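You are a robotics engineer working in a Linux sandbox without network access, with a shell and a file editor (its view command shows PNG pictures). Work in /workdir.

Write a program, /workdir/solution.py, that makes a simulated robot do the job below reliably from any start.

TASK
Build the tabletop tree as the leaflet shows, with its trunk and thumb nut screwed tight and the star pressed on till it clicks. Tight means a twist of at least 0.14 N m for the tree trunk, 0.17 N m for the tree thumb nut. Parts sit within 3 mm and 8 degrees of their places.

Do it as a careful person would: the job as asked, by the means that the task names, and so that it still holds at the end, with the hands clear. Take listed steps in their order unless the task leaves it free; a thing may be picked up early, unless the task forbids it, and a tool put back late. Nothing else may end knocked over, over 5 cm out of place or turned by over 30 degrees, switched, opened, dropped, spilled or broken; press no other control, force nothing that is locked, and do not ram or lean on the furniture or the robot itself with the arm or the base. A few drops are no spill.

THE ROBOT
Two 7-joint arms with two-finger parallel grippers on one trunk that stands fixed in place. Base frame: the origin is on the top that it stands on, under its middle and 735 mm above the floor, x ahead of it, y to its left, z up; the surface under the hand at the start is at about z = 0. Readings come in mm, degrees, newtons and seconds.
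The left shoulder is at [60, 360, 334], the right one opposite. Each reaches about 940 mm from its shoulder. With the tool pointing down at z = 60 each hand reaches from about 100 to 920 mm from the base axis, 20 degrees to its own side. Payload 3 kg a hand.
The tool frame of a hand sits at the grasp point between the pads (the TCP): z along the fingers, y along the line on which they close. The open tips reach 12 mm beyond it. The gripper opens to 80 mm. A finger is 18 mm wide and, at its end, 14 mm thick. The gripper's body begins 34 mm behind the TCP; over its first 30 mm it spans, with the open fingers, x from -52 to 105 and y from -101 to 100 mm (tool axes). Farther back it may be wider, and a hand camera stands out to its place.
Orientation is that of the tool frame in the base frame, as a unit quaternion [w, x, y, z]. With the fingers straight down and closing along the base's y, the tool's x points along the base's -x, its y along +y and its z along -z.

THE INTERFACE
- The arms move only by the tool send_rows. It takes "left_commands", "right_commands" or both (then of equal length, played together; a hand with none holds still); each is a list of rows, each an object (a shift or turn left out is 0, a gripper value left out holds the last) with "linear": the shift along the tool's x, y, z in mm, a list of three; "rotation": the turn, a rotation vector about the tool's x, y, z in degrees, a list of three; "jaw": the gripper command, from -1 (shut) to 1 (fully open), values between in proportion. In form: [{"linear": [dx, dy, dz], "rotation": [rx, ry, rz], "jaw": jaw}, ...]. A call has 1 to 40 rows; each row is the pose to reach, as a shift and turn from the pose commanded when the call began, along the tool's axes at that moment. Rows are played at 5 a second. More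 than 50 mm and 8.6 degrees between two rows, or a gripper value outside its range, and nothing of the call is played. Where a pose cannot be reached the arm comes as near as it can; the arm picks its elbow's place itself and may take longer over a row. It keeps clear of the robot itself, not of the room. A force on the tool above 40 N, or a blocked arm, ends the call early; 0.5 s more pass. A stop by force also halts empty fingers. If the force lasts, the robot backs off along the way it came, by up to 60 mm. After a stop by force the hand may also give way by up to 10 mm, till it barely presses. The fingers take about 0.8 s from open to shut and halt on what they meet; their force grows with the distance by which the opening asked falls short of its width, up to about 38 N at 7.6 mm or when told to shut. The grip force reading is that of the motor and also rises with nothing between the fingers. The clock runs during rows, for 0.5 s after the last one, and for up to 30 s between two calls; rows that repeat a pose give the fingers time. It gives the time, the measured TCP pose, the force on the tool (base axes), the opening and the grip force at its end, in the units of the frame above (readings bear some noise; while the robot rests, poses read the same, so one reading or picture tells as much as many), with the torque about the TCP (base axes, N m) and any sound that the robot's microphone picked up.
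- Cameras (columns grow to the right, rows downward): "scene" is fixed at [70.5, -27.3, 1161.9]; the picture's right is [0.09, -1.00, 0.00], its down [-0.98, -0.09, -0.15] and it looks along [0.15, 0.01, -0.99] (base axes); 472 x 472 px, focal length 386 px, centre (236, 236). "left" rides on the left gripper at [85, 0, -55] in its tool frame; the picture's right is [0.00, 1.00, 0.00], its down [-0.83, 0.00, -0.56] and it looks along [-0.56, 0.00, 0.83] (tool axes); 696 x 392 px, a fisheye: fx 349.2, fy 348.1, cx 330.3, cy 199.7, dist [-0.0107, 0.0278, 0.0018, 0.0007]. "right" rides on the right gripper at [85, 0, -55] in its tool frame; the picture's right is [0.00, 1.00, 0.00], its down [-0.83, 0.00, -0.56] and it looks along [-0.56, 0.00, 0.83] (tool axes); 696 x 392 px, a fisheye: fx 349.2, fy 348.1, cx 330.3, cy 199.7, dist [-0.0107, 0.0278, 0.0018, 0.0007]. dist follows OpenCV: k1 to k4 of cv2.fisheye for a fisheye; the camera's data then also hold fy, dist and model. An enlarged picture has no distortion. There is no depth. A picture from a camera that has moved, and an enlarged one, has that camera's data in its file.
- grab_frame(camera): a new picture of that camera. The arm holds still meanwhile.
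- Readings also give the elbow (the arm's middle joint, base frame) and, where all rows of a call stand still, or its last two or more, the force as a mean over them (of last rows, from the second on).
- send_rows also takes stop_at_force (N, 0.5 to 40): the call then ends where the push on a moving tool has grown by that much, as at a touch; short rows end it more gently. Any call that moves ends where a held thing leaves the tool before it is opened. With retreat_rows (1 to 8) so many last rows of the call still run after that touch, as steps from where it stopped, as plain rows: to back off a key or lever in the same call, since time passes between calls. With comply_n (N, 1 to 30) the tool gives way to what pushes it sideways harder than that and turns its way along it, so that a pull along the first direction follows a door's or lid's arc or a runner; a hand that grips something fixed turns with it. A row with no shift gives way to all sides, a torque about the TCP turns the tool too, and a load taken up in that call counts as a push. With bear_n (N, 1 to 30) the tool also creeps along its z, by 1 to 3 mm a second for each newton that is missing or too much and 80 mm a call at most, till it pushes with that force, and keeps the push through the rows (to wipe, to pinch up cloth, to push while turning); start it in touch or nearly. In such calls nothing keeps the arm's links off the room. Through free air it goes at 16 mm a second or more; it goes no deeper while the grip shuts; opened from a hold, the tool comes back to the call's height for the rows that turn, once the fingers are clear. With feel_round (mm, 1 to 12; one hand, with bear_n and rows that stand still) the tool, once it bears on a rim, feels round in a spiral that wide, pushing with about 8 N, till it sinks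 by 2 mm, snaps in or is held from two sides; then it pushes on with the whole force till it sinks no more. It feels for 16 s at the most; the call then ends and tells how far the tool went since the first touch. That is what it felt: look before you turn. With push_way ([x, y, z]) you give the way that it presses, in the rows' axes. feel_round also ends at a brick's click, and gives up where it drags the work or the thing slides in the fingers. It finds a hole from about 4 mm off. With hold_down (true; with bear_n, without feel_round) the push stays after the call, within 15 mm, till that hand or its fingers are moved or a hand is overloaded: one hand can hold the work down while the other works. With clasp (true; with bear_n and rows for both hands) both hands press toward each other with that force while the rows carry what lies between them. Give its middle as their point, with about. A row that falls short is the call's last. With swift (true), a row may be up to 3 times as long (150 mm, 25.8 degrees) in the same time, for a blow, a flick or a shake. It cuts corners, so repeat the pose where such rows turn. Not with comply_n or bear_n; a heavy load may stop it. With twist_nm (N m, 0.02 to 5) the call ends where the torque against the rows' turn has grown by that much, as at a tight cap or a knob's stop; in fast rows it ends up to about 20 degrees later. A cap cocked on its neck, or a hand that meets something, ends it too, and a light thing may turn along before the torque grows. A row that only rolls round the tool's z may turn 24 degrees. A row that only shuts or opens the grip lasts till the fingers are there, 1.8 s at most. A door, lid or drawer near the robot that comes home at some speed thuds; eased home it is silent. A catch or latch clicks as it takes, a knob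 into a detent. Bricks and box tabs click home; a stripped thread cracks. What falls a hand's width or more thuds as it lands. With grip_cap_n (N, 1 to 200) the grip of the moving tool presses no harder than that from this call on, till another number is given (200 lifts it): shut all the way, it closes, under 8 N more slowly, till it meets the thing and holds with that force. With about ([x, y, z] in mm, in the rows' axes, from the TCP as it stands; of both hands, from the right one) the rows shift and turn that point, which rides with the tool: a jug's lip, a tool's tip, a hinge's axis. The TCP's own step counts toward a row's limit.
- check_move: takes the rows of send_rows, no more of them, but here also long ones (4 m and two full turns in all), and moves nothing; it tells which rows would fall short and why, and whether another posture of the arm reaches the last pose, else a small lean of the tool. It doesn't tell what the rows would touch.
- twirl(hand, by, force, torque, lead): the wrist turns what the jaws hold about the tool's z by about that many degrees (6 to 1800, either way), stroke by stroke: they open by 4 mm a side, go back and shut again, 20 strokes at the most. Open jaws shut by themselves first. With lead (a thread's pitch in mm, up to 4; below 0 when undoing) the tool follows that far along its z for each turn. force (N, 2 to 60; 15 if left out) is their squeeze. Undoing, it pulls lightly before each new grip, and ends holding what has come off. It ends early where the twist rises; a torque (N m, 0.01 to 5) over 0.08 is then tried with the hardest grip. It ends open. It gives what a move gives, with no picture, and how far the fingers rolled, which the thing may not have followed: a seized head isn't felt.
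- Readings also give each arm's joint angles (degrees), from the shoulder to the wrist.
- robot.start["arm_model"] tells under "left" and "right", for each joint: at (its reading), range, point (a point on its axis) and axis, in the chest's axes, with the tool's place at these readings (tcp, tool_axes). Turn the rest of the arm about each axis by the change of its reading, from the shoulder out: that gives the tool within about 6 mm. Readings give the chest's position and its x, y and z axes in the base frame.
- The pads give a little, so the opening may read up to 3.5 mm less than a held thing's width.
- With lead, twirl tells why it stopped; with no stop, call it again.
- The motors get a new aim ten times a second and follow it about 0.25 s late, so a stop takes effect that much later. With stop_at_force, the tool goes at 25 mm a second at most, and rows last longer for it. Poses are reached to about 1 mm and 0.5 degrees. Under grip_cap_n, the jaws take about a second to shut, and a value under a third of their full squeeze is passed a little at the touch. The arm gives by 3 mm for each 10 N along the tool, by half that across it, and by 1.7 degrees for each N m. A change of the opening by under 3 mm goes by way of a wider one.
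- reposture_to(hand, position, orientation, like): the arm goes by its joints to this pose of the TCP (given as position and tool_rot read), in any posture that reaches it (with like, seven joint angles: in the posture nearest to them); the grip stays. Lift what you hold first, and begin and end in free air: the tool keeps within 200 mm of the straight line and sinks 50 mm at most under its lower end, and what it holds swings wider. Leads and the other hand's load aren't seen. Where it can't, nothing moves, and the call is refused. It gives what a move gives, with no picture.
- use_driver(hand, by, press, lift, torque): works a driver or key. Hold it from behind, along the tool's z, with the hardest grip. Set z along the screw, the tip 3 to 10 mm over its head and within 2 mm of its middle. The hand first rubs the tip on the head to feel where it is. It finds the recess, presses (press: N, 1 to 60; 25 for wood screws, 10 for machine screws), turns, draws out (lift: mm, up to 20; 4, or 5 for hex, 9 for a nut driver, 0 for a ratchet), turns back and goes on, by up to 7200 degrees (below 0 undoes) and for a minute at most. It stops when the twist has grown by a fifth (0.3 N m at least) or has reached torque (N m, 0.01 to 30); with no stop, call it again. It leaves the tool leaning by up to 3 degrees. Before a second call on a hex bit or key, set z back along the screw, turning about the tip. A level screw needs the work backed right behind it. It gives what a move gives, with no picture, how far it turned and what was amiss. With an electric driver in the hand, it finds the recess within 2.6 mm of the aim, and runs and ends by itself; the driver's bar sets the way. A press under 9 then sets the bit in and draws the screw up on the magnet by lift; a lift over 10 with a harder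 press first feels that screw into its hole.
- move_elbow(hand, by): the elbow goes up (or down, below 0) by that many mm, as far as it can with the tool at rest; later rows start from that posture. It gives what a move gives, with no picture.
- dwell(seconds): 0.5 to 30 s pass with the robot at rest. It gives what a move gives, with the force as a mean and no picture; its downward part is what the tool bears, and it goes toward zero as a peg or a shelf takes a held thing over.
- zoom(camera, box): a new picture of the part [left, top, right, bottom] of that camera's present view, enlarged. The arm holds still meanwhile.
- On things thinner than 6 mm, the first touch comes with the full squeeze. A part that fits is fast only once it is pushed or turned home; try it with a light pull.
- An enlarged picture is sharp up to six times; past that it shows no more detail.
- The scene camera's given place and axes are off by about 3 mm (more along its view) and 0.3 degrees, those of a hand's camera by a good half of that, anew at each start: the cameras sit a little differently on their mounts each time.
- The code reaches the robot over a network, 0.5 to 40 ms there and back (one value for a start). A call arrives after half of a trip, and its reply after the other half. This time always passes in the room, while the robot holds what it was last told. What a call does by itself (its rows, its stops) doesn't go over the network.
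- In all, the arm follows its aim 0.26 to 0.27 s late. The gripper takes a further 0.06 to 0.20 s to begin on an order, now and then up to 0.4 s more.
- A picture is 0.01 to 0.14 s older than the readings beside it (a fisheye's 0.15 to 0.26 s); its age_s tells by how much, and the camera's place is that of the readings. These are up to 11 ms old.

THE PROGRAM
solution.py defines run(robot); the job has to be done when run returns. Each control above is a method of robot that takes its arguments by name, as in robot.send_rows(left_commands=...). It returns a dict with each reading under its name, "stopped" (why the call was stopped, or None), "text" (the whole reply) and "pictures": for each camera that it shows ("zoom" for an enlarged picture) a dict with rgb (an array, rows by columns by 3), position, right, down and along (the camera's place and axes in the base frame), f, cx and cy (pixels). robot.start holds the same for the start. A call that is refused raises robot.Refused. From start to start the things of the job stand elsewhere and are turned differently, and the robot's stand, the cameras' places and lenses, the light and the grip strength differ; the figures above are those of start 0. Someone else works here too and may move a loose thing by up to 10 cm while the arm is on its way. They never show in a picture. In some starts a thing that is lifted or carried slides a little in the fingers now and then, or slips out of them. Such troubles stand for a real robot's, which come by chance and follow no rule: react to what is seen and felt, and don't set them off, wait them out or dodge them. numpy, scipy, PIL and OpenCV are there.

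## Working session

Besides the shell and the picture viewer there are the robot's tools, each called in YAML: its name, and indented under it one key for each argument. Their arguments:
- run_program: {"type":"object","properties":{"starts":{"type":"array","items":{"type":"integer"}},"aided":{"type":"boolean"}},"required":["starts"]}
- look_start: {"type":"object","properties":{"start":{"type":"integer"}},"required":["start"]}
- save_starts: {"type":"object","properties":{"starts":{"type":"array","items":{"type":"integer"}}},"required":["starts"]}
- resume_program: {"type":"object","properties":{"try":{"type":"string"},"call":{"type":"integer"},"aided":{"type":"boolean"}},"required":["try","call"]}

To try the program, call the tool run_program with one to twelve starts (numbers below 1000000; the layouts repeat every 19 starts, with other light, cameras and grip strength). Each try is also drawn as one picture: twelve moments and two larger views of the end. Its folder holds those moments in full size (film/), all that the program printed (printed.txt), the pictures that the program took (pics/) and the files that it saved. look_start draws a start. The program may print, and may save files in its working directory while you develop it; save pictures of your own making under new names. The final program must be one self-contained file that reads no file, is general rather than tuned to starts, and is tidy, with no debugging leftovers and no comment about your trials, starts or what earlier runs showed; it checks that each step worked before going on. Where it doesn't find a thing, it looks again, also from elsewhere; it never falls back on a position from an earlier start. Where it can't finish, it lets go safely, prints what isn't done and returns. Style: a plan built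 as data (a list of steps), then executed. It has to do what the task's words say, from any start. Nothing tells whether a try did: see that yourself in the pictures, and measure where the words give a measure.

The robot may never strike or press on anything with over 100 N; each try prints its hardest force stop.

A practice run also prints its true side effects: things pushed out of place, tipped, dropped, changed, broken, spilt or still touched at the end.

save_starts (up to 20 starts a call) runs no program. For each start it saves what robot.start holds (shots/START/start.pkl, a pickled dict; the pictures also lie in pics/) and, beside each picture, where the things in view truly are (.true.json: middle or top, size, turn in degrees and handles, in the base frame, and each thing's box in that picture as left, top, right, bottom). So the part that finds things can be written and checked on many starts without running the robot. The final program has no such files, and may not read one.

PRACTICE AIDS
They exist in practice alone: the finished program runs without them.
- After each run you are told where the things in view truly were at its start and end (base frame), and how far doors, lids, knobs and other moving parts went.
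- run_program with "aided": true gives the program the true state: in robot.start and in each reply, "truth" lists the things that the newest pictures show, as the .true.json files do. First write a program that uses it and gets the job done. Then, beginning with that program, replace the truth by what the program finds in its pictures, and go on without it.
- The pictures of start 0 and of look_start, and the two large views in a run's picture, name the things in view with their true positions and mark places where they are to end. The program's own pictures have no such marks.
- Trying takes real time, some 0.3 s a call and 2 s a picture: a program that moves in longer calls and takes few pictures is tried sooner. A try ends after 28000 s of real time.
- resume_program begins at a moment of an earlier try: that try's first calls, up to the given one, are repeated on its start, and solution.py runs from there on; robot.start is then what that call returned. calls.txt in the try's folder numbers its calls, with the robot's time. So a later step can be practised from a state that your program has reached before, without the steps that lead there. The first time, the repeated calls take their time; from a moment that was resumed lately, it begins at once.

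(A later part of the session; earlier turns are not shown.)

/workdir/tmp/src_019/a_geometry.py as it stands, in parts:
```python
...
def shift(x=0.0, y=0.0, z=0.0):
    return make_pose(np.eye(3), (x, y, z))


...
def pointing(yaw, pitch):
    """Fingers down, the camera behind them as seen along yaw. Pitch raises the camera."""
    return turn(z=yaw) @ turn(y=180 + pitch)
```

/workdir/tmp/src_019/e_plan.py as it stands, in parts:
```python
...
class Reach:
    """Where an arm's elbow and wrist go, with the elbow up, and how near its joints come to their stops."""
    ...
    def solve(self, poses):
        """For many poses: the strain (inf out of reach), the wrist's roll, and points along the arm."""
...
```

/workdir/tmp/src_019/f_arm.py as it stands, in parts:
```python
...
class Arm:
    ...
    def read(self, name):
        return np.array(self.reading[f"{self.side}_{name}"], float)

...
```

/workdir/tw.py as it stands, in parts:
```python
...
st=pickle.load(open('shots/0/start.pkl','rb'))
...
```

```bash
cd /workdir; cat src/d_*.py; echo ------; cat tmp/t5.py; echo ------; cat tmp/mock.py; echo -----; cat devlog.py; cat build.py
```

```text
# ---------------------------------------------------------------- the table and what is on it

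BOARD_TOP, CLUTTER_TOP = 9, 80
FOUND = 0.5  # the agreement from which a thing counts as seen


@dataclass(eq=False)
class Thing:
    """rests are the ways it can lie on a floor at z = 0, the usual one first."""
    shape: Shape
    pose: np.ndarray = None
    name: str = ""
    colour: str = "wood"
    rests: list = field(default_factory=list)

    @property
    def middle(self):
        return apply(self.pose, self.shape.middle)

    def hides(self, points, eye, margin):
        back = inv(self.pose)
        return self.shape.hides(apply(back, points), apply(back, eye), margin)

    def overlaps(self, others, depth):
        """Whether the thing and one of the others reach into each other by more than depth."""
        for other in others:
            apart = norm(self.middle - other.middle)
            if apart < 13:
                return True
            if apart < self.shape.radius + other.shape.radius:
                for a, b in ((self, other), (other, self)):
                    points = apply(inv(a.pose), apply(b.pose, b.shape.skin))
                    if any(((points @ p[:, :3].T + p[:, 3]).max(1) < -depth).any() for p in a.shape.planes):
                        return True
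        return False


def resting(shape, *turns):
    """Poses that set a shape, turned in these ways, on z = 0 with its middle over the origin."""
    poses = [way @ shift(*-shape.middle) for way in turns]
    return [shift(z=-apply(pose, shape.corners)[:, 2].min()) @ pose for pose in poses]


class Floor:
    """The height of the table cell by cell: the mat, the board on it, and unknown things."""
    STEP, CORNER, CELLS = 4, np.array([-40, -800]), (220, 400)

    def __init__(self, views):
        seen = {colour: self.map(views, colour, z) for colour, z in (("board", BOARD_TOP), ("mat", 0))}
        self.board = self.largest(seen["board"] & ~seen["mat"], 3)
        rim = cv2.convexHull(cv2.findNonZero(self.board.astype(np.uint8)))
        self.board = cv2.fillConvexPoly(np.zeros(self.CELLS, np.uint8), rim, 1) > 0
        table = self.opened(seen["mat"], 7) | self.board
        clutter = self.opened(~table, 15)
        self.heights = np.where(clutter, CLUTTER_TOP, self.board * BOARD_TOP)
        self.low, self.high = (pick(self.points(0)[table], 0)[:2] for pick in (np.min, np.max))

    def points(self, z):
        cells = np.moveaxis(np.indices(self.CELLS), 0, -1) * self.STEP + self.CORNER
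        return np.dstack([cells, np.zeros(self.CELLS) + z])

    def map(self, views, colour, z):
        return np.any([view.matches(colour, self.points(z)) for view in views], 0)

    @staticmethod
    def opened(mask, size):
        disc = cv2.getStructuringElement(cv2.MORPH_ELLIPSE, (size, size))
        return cv2.morphologyEx(mask.astype(np.uint8), cv2.MORPH_OPEN, disc) > 0

    def largest(self, mask, size):
        _, labels, stats, _ = cv2.connectedComponentsWithStats(self.opened(mask, size).astype(np.uint8))
        return labels == 1 + np.argmax(np.r_[stats[1:, cv2.CC_STAT_AREA], 0])

    def at(self, points):
        cells = np.round((np.asarray(points)[..., :2] - self.CORNER) / self.STEP).astype(int)
        return self.heights[tuple(np.moveaxis(np.clip(cells, 0, np.array(self.CELLS) - 1), -1, 0))]


def patches(view, colour, floor, known):
    """The patches of a colour that no known thing explains, as points a little above the table."""
    mask = Floor.opened(view.mask(colour)[::2, ::2], 3)
    eye = origin(view.pose)
    rays = np.c_[(2 * np.c_[columns, rows] - view.centre) / view.f, np.ones(len(rows))] @ view.pose[:3, :3].T
    points = eye + rays * (BOARD_TOP + 14 - eye[2]) / np.minimum(rays[:, 2:], -0.1)
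    keep = view.shows(apply(inv(view.pose), points))
    for thing in [*known, *view.screens]:
        keep[keep] = ~thing.hides(points[keep], eye, 4)
    mask[rows, columns] = keep
    labels = cv2.connectedComponents(cv2.dilate(mask.astype(np.uint8), np.ones((7, 7))))[1][rows, columns] * keep
    found = [points[labels == label] for label in np.unique(labels[keep])]
    return [patch for patch in found
            if 4 * len(patch) > 150 * view.scale(patch[0]) ** 2 and floor.at(patch.mean(0)) < CLUTTER_TOP]


def strip(patch):
    """The middle, heading and length of the fullest straight strip in a patch."""
    yaws = np.radians(np.arange(0, 180, 4))
    across = (patch[:, :2] - patch[:, :2].mean(0)) @ [-np.sin(yaws), np.cos(yaws)]
    offsets = np.arange(-60, 61, 6)
    counts = (abs(across[::len(patch) // 300 + 1, :, None] - offsets) < 9).sum(0)
    way, offset = np.unravel_index(counts.argmax(), counts.shape)
    inside = abs(across[:, way] - offsets[offset]) < 22
    middle, size, yaw = cv2.minAreaRect(patch[inside, :2].astype(np.float32))
    return np.array(middle), yaw + 90 * (size[1] > size[0]), max(size)


def guesses(thing, rest, views, floor, marks):
    """Rough poses for a thing in one of its rests, as (score, pose, view). marks are its colour's patches."""
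    def standing(place, yaws):
        return [shift(*place[:2], floor.at(place) % CLUTTER_TOP) @ turn(z=yaw) @ rest for yaw in yaws]

    yaws = range(0, 360, 12) if 1 < lean(rest) < 179 or thing.shape is STAR else [0]
    if thing.colour == "wood":
        for place in grid(450, 720, 0, step=90) + (400, 0, 20):
            near = [view for view in views if view.shows(apply(inv(view.pose), place))]
            for view in sorted(near, key=lambda v: norm(origin(v.pose) - place))[:2]:
                yield from ((*peak, view) for peak in peaks(thing.shape, standing(place, yaws), view, floor))
    for view, patch in marks:
        place = patch.mean(0)
        if thing.colour in ("dark", "pale"):
            place, yaw, length = strip(patch)
            if abs(length - np.ptp(thing.shape.corners[:, 0])) > 25:
                continue
            yaws = [yaw + side + off for side in (0, 180)[:1 + (abs(rest[2, 1]) > 0.5)] for off in (-4, -2, 0, 2, 4)]
        reach = 24 if thing.shape is STAR else 14
        yield *search(thing.shape, standing(place, yaws), [view], grid(reach, reach, 0))[0], view


def peaks(shape, poses, view, floor):
    """The good places for a shape within a tile of the table."""
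    shifts = grid(48, 48, 0, step=1.6)
    free = floor.at(origin(poses[0]) + shifts) < CLUTTER_TOP
    if not free.any():
        return
    scores = np.array([sweep(shape, pose, view, shifts) for pose in poses]) * free
    for _ in range(3):
        way, spot = np.unravel_index(scores.argmax(), scores.shape)
        yield scores[way, spot], shift(*shifts[spot]) @ poses[way]
        scores[:, norm(shifts - shifts[spot]) < 18] = 0


def colour_share(thing, pose, view, screens):
    """How much of what shows of a thing at a pose has its colour."""
    eye = origin(view.pose)
    points = apply(pose, thing.shape.skin[::len(thing.shape.skin) // 150 + 1])
    points = points[Thing(thing.shape, pose).hides(points, eye, -1.5) & view.shows(apply(inv(view.pose), points))]
    for other in [*view.screens, *screens]:
        points = points[~other.hides(points, eye, 1)]
    near = 0.42 * view.matches("green", points) * (thing.colour in ("dark", "pale"))
    return np.maximum(view.matches(thing.colour, points), near).sum() / (len(points) + 1)


def likeness(thing, pose, views, screens):
    """How well a thing at a pose explains the worst of the views, by its edges and its colour."""
    return min(agreement(thing.shape, pose, [view], screens) * min(1, colour_share(thing, pose, view, screens) / 0.55)
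               for view in views)


def levelled(thing, pose, eye, floor):
    """The nearest pose in which a thing rests level on the table, as seen along the same line of sight."""
    rest = max(thing.rests, key=lambda rest: rest[2, :3] @ pose[2, :3])
    ray = apply(pose, thing.shape.middle) - eye
    height = floor.at(eye + ray) % CLUTTER_TOP
    place = eye + ray * (height + apply(rest, thing.shape.middle)[2] - eye[2]) / ray[2]
    return shift(*place[:2], height) @ turn(z=heading(pose @ inv(rest))) @ rest


def settle(thing, pose, views, floor, screens):
    """Fits a thing on the table, level unless a slant suits the views clearly better. Gives a score too."""
    level = levelled(thing, pose, origin(views[0].pose), floor)
    level = fit(thing.shape, level, views, (4, 4, 0.3, 0.05, 0.05, 3), 3, screens)
    options = [(likeness(thing, level, views, screens), level)]
    if len(thing.rests) > 1 and (options[0][0] < 0.85 or len(views) > 1):
        for start in (level, pose):
            slanted = fit(thing.shape, start, views, (4, 4, 4, 6, 6, 3), 4, screens)
            options.append((likeness(thing, slanted, views, screens) - 0.05, slanted))
    return max(options, key=lambda option: option[0])


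def find(things, views, floor, known, usual=True):
    """Gives a pose to those things that the views show, in their usual rests or in the others."""
    marks = {colour: [(view, patch) for view in views if colour != "wood" for patch in patches(view, colour, floor, known)]
             for colour in {thing.colour for thing in things}}
    finds = []
    for thing in {thing.shape: thing for thing in things}.values():
        for rest in thing.rests[:1] if usual else thing.rests[1:]:
            rough = sorted(guesses(thing, rest, views, floor, marks[thing.colour]), key=lambda guess: -guess[0])
            tried = []
            for score, pose, view in rough:
                found = Thing(thing.shape, pose)
                if score < max(0.2, 0.6 * rough[0][0]) or len(tried) > 3 + 2 * sum(t.shape is thing.shape for t in things):
                    break
                if sum(norm(found.middle - place) < 15 for place in tried) < 2 and not found.overlaps(known, 6):
                    tried.append(found.middle)
                    score, found.pose = settle(thing, pose, [view], floor, known)
                    finds.append((score * min(1, view.share(thing.shape, found.pose, known) / 0.8), found))
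    taken = list(known)
    for score, found in sorted(finds, key=lambda item: -item[0]):
        wanted = [thing for thing in things if thing.shape is found.shape and thing.pose is None]
        if wanted and score > FOUND and not found.overlaps(taken, 3):
            wanted[0].pose = found.pose
            taken.append(wanted[0])


def find_leaflet(views, floor):
    """The leaflet's pose, from its lower edge: the near side of the largest patch of paper."""
    paper = floor.largest(floor.map(views, "paper", BOARD_TOP) & floor.board, 3)
    points = floor.points(BOARD_TOP)[paper]
    if len(points) < 500:
        return None
    edge = points[points[:, 0] < points[:, 0].min() + 30]
    start = shift(edge[:, 0].min(), (edge[:, 1].min() + edge[:, 1].max()) / 2, BOARD_TOP)
    return search(LEAFLET, [start @ turn(z=yaw) for yaw in range(-12, 13, 2)], views, grid(16, 24, 0, step=2))[0][1]


def wood_tint(views):
    """The tint of the board, which is the commonest warm one."""
    tints = np.vstack([np.dstack(tint(view.blurred(1.1)[::8, ::8])).reshape(-1, 2) for view in views])
    warm = tints[(tints[:, 0] > 0.03) & (tints[:, 0] - tints[:, 1] > 0.22)]
    middle = np.median(warm, 0)
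    for reach in (0.12, 0.08, 0.05, 0.05):
        middle = warm[norm(warm - middle) < reach].mean(0)
    return middle


------
exec(open('/workdir/tw.py').read())
class K:
    def __init__(s,model,chest):
        s.angles,s.axes,s.points=np.array(model['at']),np.array(model['axis']),np.array(model['point'])+chest
        s.tool=make_pose(np.transpose(model['tool_axes']),np.add(model['tcp'],chest))
    def forward(s,angles):
        pose,points,axes=np.eye(4),[],[]
        for point,axis,angle in zip(s.points,s.axes,angles-s.angles):
            points.append(apply(pose,point)); axes.append(pose[:3,:3]@axis)
            pose=pose@shift(*point)@turn(*axis*angle)@shift(*-point)
        return pose@s.tool,np.array(points),np.array(axes)
    def follow(s,q,pose,w=1,damp=1e-3,n=6):
        for _ in range(n):
            T,p,a=s.forward(q); J=np.hstack([np.cross(np.radians(a),origin(T)-p)/4,a]).T
            e=np.r_[(origin(pose)-origin(T))/4,untwist(pose@inv(T))[3:]]
            Jw=J*w; d=w*(Jw.T@np.linalg.solve(Jw@Jw.T+damp*np.eye(6),e)); q=q+d/max(1,abs(d).max()/15)
        return q
if __name__=='__main__':
  for d,i in (('runs/019_start7',300),('runs/019_start0',132),('runs/019_start0',135),('runs/019_start0',143),('runs/019_start0',168),('runs/019_start2',754),('runs/019_start2',631),('runs/019_start2',620),('runs/019_start2',422)):
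    st,R=recs(d); n,k,r=R[i-1]; h='left' if 'left_commands' in k else 'right'; A=K(st['arm_model'][h],st['chest position'])
    p=next(x[2] for x in R[i-2::-1] if h+'_position' in x[2]); q=np.array(p[h+'_joint angles']); P0=rd(p,h); print('from',q.round(), 'fk err',untwist(inv(A.forward(q)[0])@P0))
    best=None
    for row in k[h+'_commands']:
        P=P0@twist(row['linear']+row['rotation']); q=A.follow(q,P); e=norm(origin(P)-r[h+'_position'])
        if best is None or e<best[0]: best=e,q
    print('   sim',best[1].round(),'real',np.round(r[h+'_joint angles']))
------
"""dry run with a perfect kinematic robot and no vision: catches python errors"""
exec(open('/workdir/tw.py').read())
import inspect,textwrap
exec(open('/workdir/src/e_plan.py').read().split('    def solve(self, poses):')[1].split('    def wide')[0].join(['class R2(Reach):\n    def solve(self, poses):','']).replace('return np.where(sound, strain, np.inf), roll, np.stack(balls, 1)','return room'))
class Mock:
    class Refused(Exception): pass
    def __init__(s): s.start=st; s.r={k:v for k,v in st.items() if k!='pictures'}; s.P={}; s.rows=0; s.calls=0; s.J=None; s.minair=[]
    def out(s,h,P,stopped=None):
        s.calls+=1; s.P[h]=P; a=s.J.arms[h=='right']; r=dict(s.r); r[h+'_position']=origin(P).tolist(); r[h+'_tool_rot']=np.roll(Rotation.from_matrix(P[:3,:3]).as_quat(),1).tolist()
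        strain,roll,balls=a.reach.solve(P[None]); q=list(r[h+'_joint angles']); q[6]=roll[0]*a.reach.side; q[2]=0; r[h+'_joint angles']=q; r[h+'_elbow']=balls[0,-1].tolist(); r[h+'_wrist_force']=[0,0,0]; r[h+'_ft_torque']=[0,0,0.3]
        r['stopped']=stopped; r['text']='click'; s.r=r; return r
    def pose(s,h): return s.P.get(h,s.J.arms[h=='right'].pose)
    def send_rows(s,**k):
        h='left' if 'left_commands' in k else 'right'; R=k[h+'_commands']; P0=s.pose(h); assert 0<len(R)<=40; prev=P0; s.rows+=len(R); a=s.J.arms[h=='right']
        Ps=np.array([P0@twist(r['linear']+r['rotation']) for r in R])
        for P in Ps:
            d=untwist(inv(prev)@P); assert norm(d[:3])<50 and norm(d[3:])<8.6,d; prev=P
        bad=np.isinf(a.reach.solve(Ps)[0])
        if bad.any(): print('   unreachable',h,bad.sum(),'of',len(R),origin(Ps[bad][0]).round(),R2.solve(a.reach,Ps[bad]).min(1).round(1),'from',origin(P0).round(),'to',origin(Ps[-1]).round(),sys._getframe(4).f_code.co_name,sys._getframe(5).f_code.co_name)
        if 'jaw' in R[-1]:
            g=(R[-1]['jaw']+1)*40; f=sys._getframe(3); s.r[h+'_finger_gap']=f.f_locals['width'] if f.f_code.co_name=='grip' else g
        stop='x' if 'twist_nm' in k or (k.get('stop_at_force') and s.r[h+'_finger_gap']==0) else None
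        return s.out(h,prev,stop)
    def reposture_to(s,hand,position,orientation,like): s.rows+=30; return s.out(hand,make_pose(Rotation.from_quat(np.roll(orientation,-1)).as_matrix(),position))
    def twirl(s,hand,**k): s.r[hand+'_finger_gap']+=8; return s.out(hand,s.pose(hand),'hard')
    def dwell(s,seconds): return dict(s.r,stopped=None)
    def move_elbow(s,hand,by): return s.out(hand,s.pose(hand))
Arm.look=lambda *a:None
World.sight=lambda s,arm,part,tool:s.stereo(arm,part,tool,12)
World.sight_tip=lambda s,arm,tool:s.stereo(arm,Thing(ROD_TIP if s.on_rod(s.parts[0]) else STUD,s.seat(s.parts[0])),tool,14,s.parts[0])
World.sight_held=lambda *a:None
def fr(s,part,*a): part.pose=s.seat(part); return True
World.find_on_rod=fr
World.look_for=lambda *a:print('   look_for')
for n in sys.argv[1:]:
    W=world(int(n)); plan=make_plan(); M=Mock(); J=M.J=Job(M,[p[1] for p in plan]); J.floor,J.fixtures,J.base=W.floor,W.fixtures,W.base
    for a,b in zip(J.parts,W.parts): a.pose=b.pose
    if n=='17': p=J.parts[11]; p.pose=shift(139,63,0)@turn(z=-78)@p.rests[1]
    t0=time.time(); print('layout',n)
    for step in plan:
        if not J.carry_out(*step): print('FAILED',step[1].name); step[1].placed=True; step[1].pose=J.seat(step[1])
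    J.withdraw(); print('  rows',M.rows,'calls',M.calls,'cpu %.0f'%(time.time()-t0),flush=True)
-----
"""dev instrumentation: logs calls, truth errors, saves states for resume, replay records"""
import numpy as np, pickle, time, os, json, traceback, functools, sys
np.set_printoptions(precision=1,suppress=True,linewidth=200)
class Abort(BaseException): pass
class Proxy:
    def __init__(s,robot,log):
        s.r=robot; s.start=robot.start; s.Refused=robot.Refused; s.n=0; s.log=log; s.truth=robot.start.get('truth') or []; s.t=robot.start.get('t'); s.hook=None
        s.rec=open('rec.pkl','wb'); pickle.dump(robot.start,s.rec)
    def __getattr__(s,name):
        def f(**k):
            if os.path.exists('/workdir/tmp/abort') or os.path.exists('/workdir/tmp/abort%d'%os.getpid()): raise Abort()
            if s.hook: s.hook(name,k)
            s.n+=1
            try: r=getattr(s.r,name)(**k)
            except s.Refused as e:
                s.log('  #%d %s REFUSED %s'%(s.n,name,e)); pickle.dump((name,k,str(e)),s.rec); raise
            pickle.dump((name,k,{a:b for a,b in r.items() if a!='pictures'}),s.rec); s.rec.flush()
            if name=='zoom': s.truth=r.get('truth') or []
            s.t=r.get('t',s.t)
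            h=k.get('hand') or ('left' if 'left_commands' in k else 'right' if 'right_commands' in k else None)
            ex=' | '.join(l for l in r['text'].split('\n') if not l.startswith(('left_','right_','chest','t:','left ','right ')) or 'out of reach' in l)
            o=' '.join('%s=%s'%(a[:5],b) for a,b in k.items() if not a.endswith('commands') and a not in('hand','push_way','position','orientation','like','hold_down'))
            if name in('dwell',): s.log('  #%d dwell'%s.n); return r
            ex=ex.replace('the force on the tool changed by as much as was asked','FORCE').replace("; the commanded pose now lies on the row's line, as far along as the tool got",'').replace('stopped in row','ST')
            if h and h+'_position' in r:
                s.log('  #%d %s %s n%d %s p%s F%s Tz%.2f gap%.1f q%s %s'%(s.n,name[:5],h[0],len(k.get(h+'_commands',())),o or '',r[h+'_position'],r[h+'_wrist_force'],r[h+'_ft_torque'][2],r[h+'_finger_gap'],np.round(r[h+'_joint angles'][3:]).astype(int).tolist(),ex[:260]))
            else: s.log('  #%d %s %s %s'%(s.n,name,o,ex[:200] if name!='zoom' else ''))
            return r
        return f
def snapshot(job):
    return dict(parts=[(p.pose,p.placed) for p in job.parts],base=job.base.pose,fix=[(a.camera.fix,a.camera.wood) for a in job.arms],floor=job.floor and vars(job.floor),leaf=job.fixtures[2].pose if len(job.fixtures)>2 else None)
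def restore(G,job,S):
    for p,(pose,pl) in zip(job.parts,S['parts']): p.pose,p.placed=pose,pl
    job.base.pose=S['base']
    for a,(f,w) in zip(job.arms,S['fix']): a.camera.fix,a.camera.wood=f,w
    job.floor=G['Floor'].__new__(G['Floor']); vars(job.floor).update(S['floor']); job.fixtures.append(G['Thing'](G['LEAFLET'],S['leaf']))
def instrument(G,P,log,cfg={}):
    Job,World,Arm=G['Job'],G['World'],G['Arm']; origin,heading,lean,inv,untwist=(G[k] for k in('origin','heading','lean','inv','untwist'))
    def terr(name,mid,pose):
        T=[t for t in P.truth if t['name'].endswith(name)]
        if not T: return 'no truth'
        t=min(T,key=lambda t:np.linalg.norm(mid-t['centre']))
        return 'err %s yaw %.1f tilt %.1f/%s'%(mid-t['centre'],G['wrap'](heading(pose)-t['yaw'],180),lean(pose),t['tilt'])+(' tyaw %s'%t['yaw'] if name=='base' else '')
    def show(t): return '%s None'%t.name if t.pose is None else '%s %s y%.1f %s'%(t.name,t.middle,heading(t.pose),terr(t.name,t.middle,t.pose))
    def way(w): return None if w is None else '%s c%.1f hold%s w%.0f at%s short%.0f'%(w.arm.side,w.cost,untwist(w.hold.tool@inv(G['pointing'](0,0))),w.hold.width,origin(w.pose),w.short)
    def wrapm(C,name,after=None,before=None):
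        if not hasattr(C,name): return
        f=getattr(C,name)
        @functools.wraps(f)
        def g(s,*a,**k):
            c=time.process_time()
            if before: before(s,*a,**k)
            try: r=f(s,*a,**k)
            except G['Trouble'] as e:
                log('%s TROUBLE %s'%(name,e)); raise
            if after: log('%s [cpu %.1f] %s'%(name,time.process_time()-c,after(s,r,*a,**k)))
            return r
        setattr(C,name,g)
    like=G['likeness']; last=[]
    def likeness(*a): r=like(*a); last.append(round(float(r),2)); return r
    G['likeness']=likeness
    agr=G['agreement']; lasta=[]
    def agreement(*a): r=agr(*a); lasta.append(round(float(r),2)); return r
    G['agreement']=agreement
    wrapm(Arm,'calibrate',lambda s,r:'%s %s %s %s'%(s.side,r,untwist(s.camera.fix),lasta[-1]))
    wrapm(World,'look_for',lambda s,r,*a:' | '.join('%s %s'%(t.name,'None' if t.pose is None else np.round(t.middle)) for t in [s.base]+s.parts if not getattr(t,'placed',0)))
    wrapm(World,'sight',lambda s,r,arm,part,*a:show(part)+' like %s'%last[-3:])
    wrapm(World,'sight_tip',lambda s,r,*a:show(s.base)+' agr %s'%lasta[-2:]+' trunk '+terr('trunk',s.base.middle+[0,0,111.5],s.base.pose))
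    prev=[None]
    def held(s,r,arm):
        t=arm.riders(arm.pose)[1]; return 'change %s %s agr %s'%(untwist(inv(prev[0])@arm.hold.tool),terr(arm.part.name,t.middle,t.pose),lasta[-2:])
    wrapm(World,'sight_held',held,lambda s,arm:prev.__setitem__(0,arm.hold.tool))
    wrapm(World,'find_on_rod',lambda s,r,part,*a:'%s %s miss %s like %s'%(r,show(part),untwist(inv(s.seat(part))@part.pose) if part.pose is not None else None,last[-2:]))
    wrapm(Job,'improve',lambda s,r,part:'%s: take %s / put %s'%(part.name,way(r[0]),way(r[1])))
    wrapm(Job,'take',lambda s,r,part,*a,**k:part.name)
    wrapm(Job,'enter',lambda s,r,arm,part:'%s peck %s'%(way(r),origin(r.pose)-origin(s.seat(part))))
    wrapm(Job,'twist',lambda s,r,*a:'%.3f'%r)
    wrapm(Job,'hand_over',lambda s,r,*a:'',lambda s,*a:log('HANDOVER'))
    def step(s,action,part,*a):
        i=s.parts.index(part); log('STEP %d %s (after call %d)'%(i,part.name,P.n)); pickle.dump(snapshot(s),open('state%d.pkl'%i,'wb'))
        if i==cfg.get('stop'): raise Abort()
    wrapm(Job,'carry_out',lambda s,r,*a:str(r),step)
def main(G,robot,cfg):
    os.makedirs('/workdir/tmp/live',exist_ok=True)
    f=open('log.txt','w'); live=open('/workdir/tmp/live/%d_%d.txt'%(time.time()%100000,os.getpid()),'w'); t0=time.time(); P=None
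    def log(m):
        for o in (f,live): o.write('%4.0f %5.0f %s\n'%(time.time()-t0,P.t if P else 0,m)); o.flush()
    P=Proxy(robot,log); instrument(G,P,log,cfg)
    G['print']=lambda *a:(log('PRINT '+' '.join(map(str,a))),print(*a))
    try:
        if cfg.get('script'):
            D=dict(G); D.update(P=P,log=log,cfg=cfg,restore=restore,G=G); exec(cfg['script'],D)
        elif cfg.get('state'):
            plan=G['make_plan'](); job=G['Job'](P,[s[1] for s in plan])
            restore(G,job,pickle.load(open(cfg['state'],'rb')))
            for st in plan:
                if not st[1].placed and not job.carry_out(*st): break
            job.withdraw()
        else: G['_run'](P)
    except Abort: log('ABORT')
    except Exception: log(traceback.format_exc()); print(traceback.format_exc()[-600:])
    import resource; log('END cpu %.0f rss %.0f'%(time.process_time(),resource.getrusage(0).ru_maxrss/1000))
"""python3 build.py [final | key=value ...]  (script=FILE, state=FILE, stop=N)"""
import sys,glob
src=''.join(open(f).read() for f in sorted(glob.glob('/workdir/src/[a-z]_*.py')))
if sys.argv[1:]!=['final']:
    cfg=dict(a.split('=',1) for a in sys.argv[1:])
    if 'script' in cfg: cfg['script']=open(cfg['script']).read()
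    if 'stop' in cfg: cfg['stop']=int(cfg['stop'])
    src+="\n\n_run = run\ndef run(robot):\n    import sys; sys.path.insert(0,'/workdir'); import devlog\n    devlog.main(globals(),robot,%r)\n"%cfg
compile(src,'solution.py','exec'); open('/workdir/solution.py','w').write(src); print(len(src.split('\n')),'lines')
```

```bash
cd /workdir; python3 - <<'E'
import pickle,glob
s=pickle.load(open('shots/0/start.pkl','rb'))
for side in ('left','right'):
    m=s['arm_model'][side]
    print(side)
    for k,v in m.items(): print(' ',k,v)
E
nproc
```

```text
left
  at [9.03, 4.05, 5.33, 113.9, -0.42, 62.08, 14.54]
  range [[-164.0, 164.0], [-99.0, 99.0], [-164.0, 164.0], [6.0, 174.0], [-164.0, 164.0], [-33.0, 179.0], [-209.0, 119.0]]
  point [[60.0, 360.0, 0.0], [60.0, 360.0, 0.0], [82.0, 356.5, 315.2], [161.7, 336.1, 309.5], [527.7, 241.8, 202.5], [527.7, 241.8, 202.5], [612.9, 219.7, 95.5]]
  axis [[0.0, 0.0, -1.0], [0.1569, 0.9876, 0.0], [-0.0697, 0.0111, -0.9975], [0.2477, 0.9688, -0.0065], [-0.8553, 0.2218, 0.4683], [0.2511, 0.968, 0.0], [0.0, 0.0, 1.0]]
  slides [False, False, False, False, False, False, False]
  tcp [612.9, 219.7, -4.5]
  tool_axes [[-1.0, 0.0, 0.0], [0.0, 1.0, 0.0], [0.0, 0.0, -1.0]]
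right
  at [4.83, -25.56, 4.53, 142.65, 2.2, 62.84, 7.92]
  range [[-164.0, 164.0], [-99.0, 99.0], [-164.0, 164.0], [6.0, 174.0], [-164.0, 164.0], [-33.0, 179.0], [-209.0, 119.0]]
  point [[60.0, -360.0, 0.0], [60.0, -360.0, 0.0], [-75.8, -371.5, 285.1], [-2.5, -358.7, 320.6], [372.8, -303.3, 218.7], [372.8, -303.3, 218.7], [460.0, -291.2, 111.7]]
  axis [[0.0, 0.0, 1.0], [-0.0842, 0.9964, 0.0], [-0.4299, -0.0363, 0.9022], [-0.155, 0.9873, -0.0341], [0.8813, 0.1226, -0.4564], [-0.1378, 0.9905, 0.0], [0.0001, 0.0, -1.0]]
  slides [False, False, False, False, False, False, False]
  tcp [460.0, -291.2, 11.7]
  tool_axes [[-1.0, 0.0001, -0.0001], [0.0001, 1.0, 0.0], [0.0001, 0.0, -1.0]]
2
```

```bash
cd /workdir; cat tw.py; cat tmp/ed.py; cat > tmp/t6.py <<'E'
exec(open('/workdir/tw.py').read())
R=Reach(st['arm_model']['left'],st['chest position']); print(R.upper,R.fore,R.back,R.aside)
for pitch in (0,30,-30,55,-55):
  print('pitch',pitch)
  for z in (20,80,130,200,300,400,500):
    P=np.array([shift(60+r,360,z)@pointing(0,pitch) for r in range(100,1000,10)]); s=R.solve(P)[0]; fl=P[:,0,3]-R.back*P[:,0,2]-60
    ok=np.isfinite(s); g=s<1
    print('  z',z,'flange',fl[ok][[0,-1]].round() if ok.any() else None,'good',fl[g][[0,-1]].round() if g.any() else None,end=';')
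  print()
E
python3 tmp/t6.py
```

```text
exec(open('/workdir/tv.py').read().replace('[a-e]','[a-z]'))
st=pickle.load(open('shots/0/start.pkl','rb'))
class Rb: start=st
def world(s):
    plan=make_plan(); J=Job(Rb(),[p[1] for p in plan]); P,base,leaf,F=layout(s)
    for a,b in zip(J.parts,P): a.pose=b.pose
    J.base.pose=base.pose; J.fixtures.append(leaf); J.floor=F
    return J
def recs(d):
    f=open(d+'/rec.pkl','rb'); st=pickle.load(f); R=[]
    try:
        while 1: R.append(pickle.load(f))
    except EOFError: return st,R
class Run:
    def __init__(s,d,state=None):
        s.d=d; s.st,s.R=recs(d); s.C=camsof(s.st)
        S=s.S=pickle.load(open(sorted(glob.glob(d+'/state*.pkl'),key=os.path.getmtime)[-1] if state is None else f'{d}/state{state}.pkl','rb'))
        for h,(f,w) in zip(('left','right'),S['fix']): s.C[h].fix,s.C[h].wood=f,w
        s.pic=dict(zip([i for i,r in enumerate(s.R,1) if r[0]=='zoom'],sorted(glob.glob(d+'/pics/*_zoom.png'),key=lambda f:int(os.path.basename(f).split('_')[0]))))
    def view(s,i):
        h=s.R[i-1][1]['camera']; r=next(x[2] for x in s.R[i-1::-1] if h+'_position' in x[2]); T=rd(r,h); v=View(loadpic(s.pic[i]),s.C[h],T,[Thing(fingers(round(r[h+'_finger_gap'])),T)]); v.truth={t['name']:t for t in s.R[i-1][2].get('truth') or []}; return v
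    def recal(s):
        for h in s.C:
            ids=[i for i in s.pic if s.R[i-1][1]['camera']==h and s.R[i-1][1]['box'][1]==262][:2]
            a=Arm.__new__(Arm); a.camera=s.C[h]; it=iter(ids); a.zoom=lambda box:s.view(next(it)); a.calibrate()
        return s

def sub(f,a,b):
    f='/workdir/src/'+[x for x in __import__('os').listdir('/workdir/src') if x.startswith(f) and x.endswith('.py')][0]
    s=open(f).read(); assert s.count(a)==1,(f,a,s.count(a)); open(f,'w').write(s.replace(a,b))
def between(f,a,b,new):
    f='/workdir/src/'+[x for x in __import__('os').listdir('/workdir/src') if x.startswith(f) and x.endswith('.py')][0]
    s=open(f).read(); i=s.index(a); j=s.index(b,i) if b else len(s); open(f,'w').write(s[:i]+new+s[j:])
326.6563178632858 392.8071918893543 207.0 88.01960008997989
pitch 0
  z 20 flange [310. 780.] good [330. 770.];  z 80 flange [330. 790.] good [350. 770.];  z 130 flange [330. 790.] good [350. 770.];  z 200 flange [320. 790.] good [340. 770.];  z 300 flange [260. 770.] good [280. 750.];  z 400 flange [100. 740.] good [100. 720.];  z 500 flange [100. 680.] good [100. 670.];
pitch 30
  z 20 flange [304. 774.] good [324. 754.];  z 80 flange [324. 774.] good [334. 764.];  z 130 flange [324. 774.] good [334. 764.];  z 200 flange [304. 774.] good [324. 754.];  z 300 flange [234. 754.] good [254. 734.];  z 400 flange [204. 714.] good [204. 704.];  z 500 flange [204. 664.] good [204. 644.];
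pitch -30
  z 20 flange [256. 756.] good [566. 736.];  z 80 flange [166. 766.] good [516. 756.];  z 130 flange [366. 776.] good [456. 756.];  z 200 flange [316. 776.] good [346. 766.];  z 300 flange [296. 766.] good [316. 756.];  z 400 flange [ -3. 746.] good [ -3. 736.];  z 500 flange [ -3. 706.] good [ -3. 696.];
pitch 55
  z 20 flange [270. 740.] good [280. 730.];  z 80 flange [290. 750.] good [310. 730.];  z 130 flange [300. 750.] good [310. 740.];  z 200 flange [290. 750.] good [310. 730.];  z 300 flange [270. 740.] good [270. 720.];  z 400 flange [270. 700.] good [270. 690.];  z 500 flange [270. 660.] good [270. 640.];
pitch -55
  z 20 flange [530. 700.] good None;  z 80 flange [500. 720.] good None;  z 130 flange [450. 730.] good [700. 710.];  z 200 flange [190. 750.] good [670. 730.];  z 300 flange [510. 750.] good [600. 740.];  z 400 flange [-70. 740.] good [-30. 730.];  z 500 flange [-50. 720.] good [-50. 700.];
```

```bash
cd /workdir; grep -n "^def \|^class \|    def \|\"\"\"" src/c_vision.py | cut -c1-170
```

```text
20:def tint(rgb):
25:class Camera:
26:    """A hand camera: its lens, its place on the tool with a correction, and how it sees the board's wood."""
28:    def __init__(self, picture, tool):
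36:    def pixels(self, local):
37:        """Where points in the camera's frame fall in its whole picture."""
43:class Eye:
44:    """A hand camera at a pose of its tool, with the things that may hide others from it."""
46:    def __init__(self, camera, tool, screens):
50:    def pose(self):
53:    def shows(self, local):
57:    def outline(self, shape, pose, screens=()):
58:        """The edge samples of a shape at a pose that show from here."""
66:    def share(self, shape, pose, screens=()):
67:        """How much of a shape's outline is neither hidden nor out of the picture."""
71:class View(Eye):
72:    """An enlarged picture."""
74:    def __init__(self, picture, camera, tool, screens=()):
80:    def project(self, local):
83:    def shows(self, local):
87:    def scale(self, point):
88:        """Pixels to the mm at a point."""
91:    def blurred(self, width):
97:    def grain(self, scale):
98:        """How much the picture is shrunk to 1.5 pixels a mm, and its edges' doubled directions there."""
110:    def mask(self, colour):
111:        """Where the picture has a colour."""
119:    def matches(self, colour, points):
120:        """Which points of the room show in this view with a colour."""
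127:    def trace(self, edges, local):
128:        """The pixels of edge samples, and the directions across the edges there."""
134:def nearest_edges(view, pixels, across, reach, dark):
135:    """For each sample the offset in pixels to the likeliest edge within reach, and its strength."""
156:def adjust(shape, views, locate, spread, reaches, screens=()):
157:    """Fits the numbers x so that the shape at locate(x, view) lies on the edges in the views.
160:    """
190:def agreement(shape, pose, views, screens=()):
191:    """The share of a shape's visible outline that lies on edges in the views."""
202:def fit(shape, pose, views, spread, reach=2.5, screens=(), frame=None):
203:    """The pose near the given one that suits the views best. spread is along and about the frame's axes."""
207:    def locate(x, view=None):
213:def grid(*reaches, step=1.5):
214:    """Shifts along x, y and z, each up to its reach."""
218:def sweep(shape, pose, view, shifts, screens=()):
219:    """A quick measure of agreement for each of many shifts of a pose."""
235:def search(shape, poses, views, shifts, screens=()):
236:    """The best shift of each pose, as (score, pose), the best first."""
```

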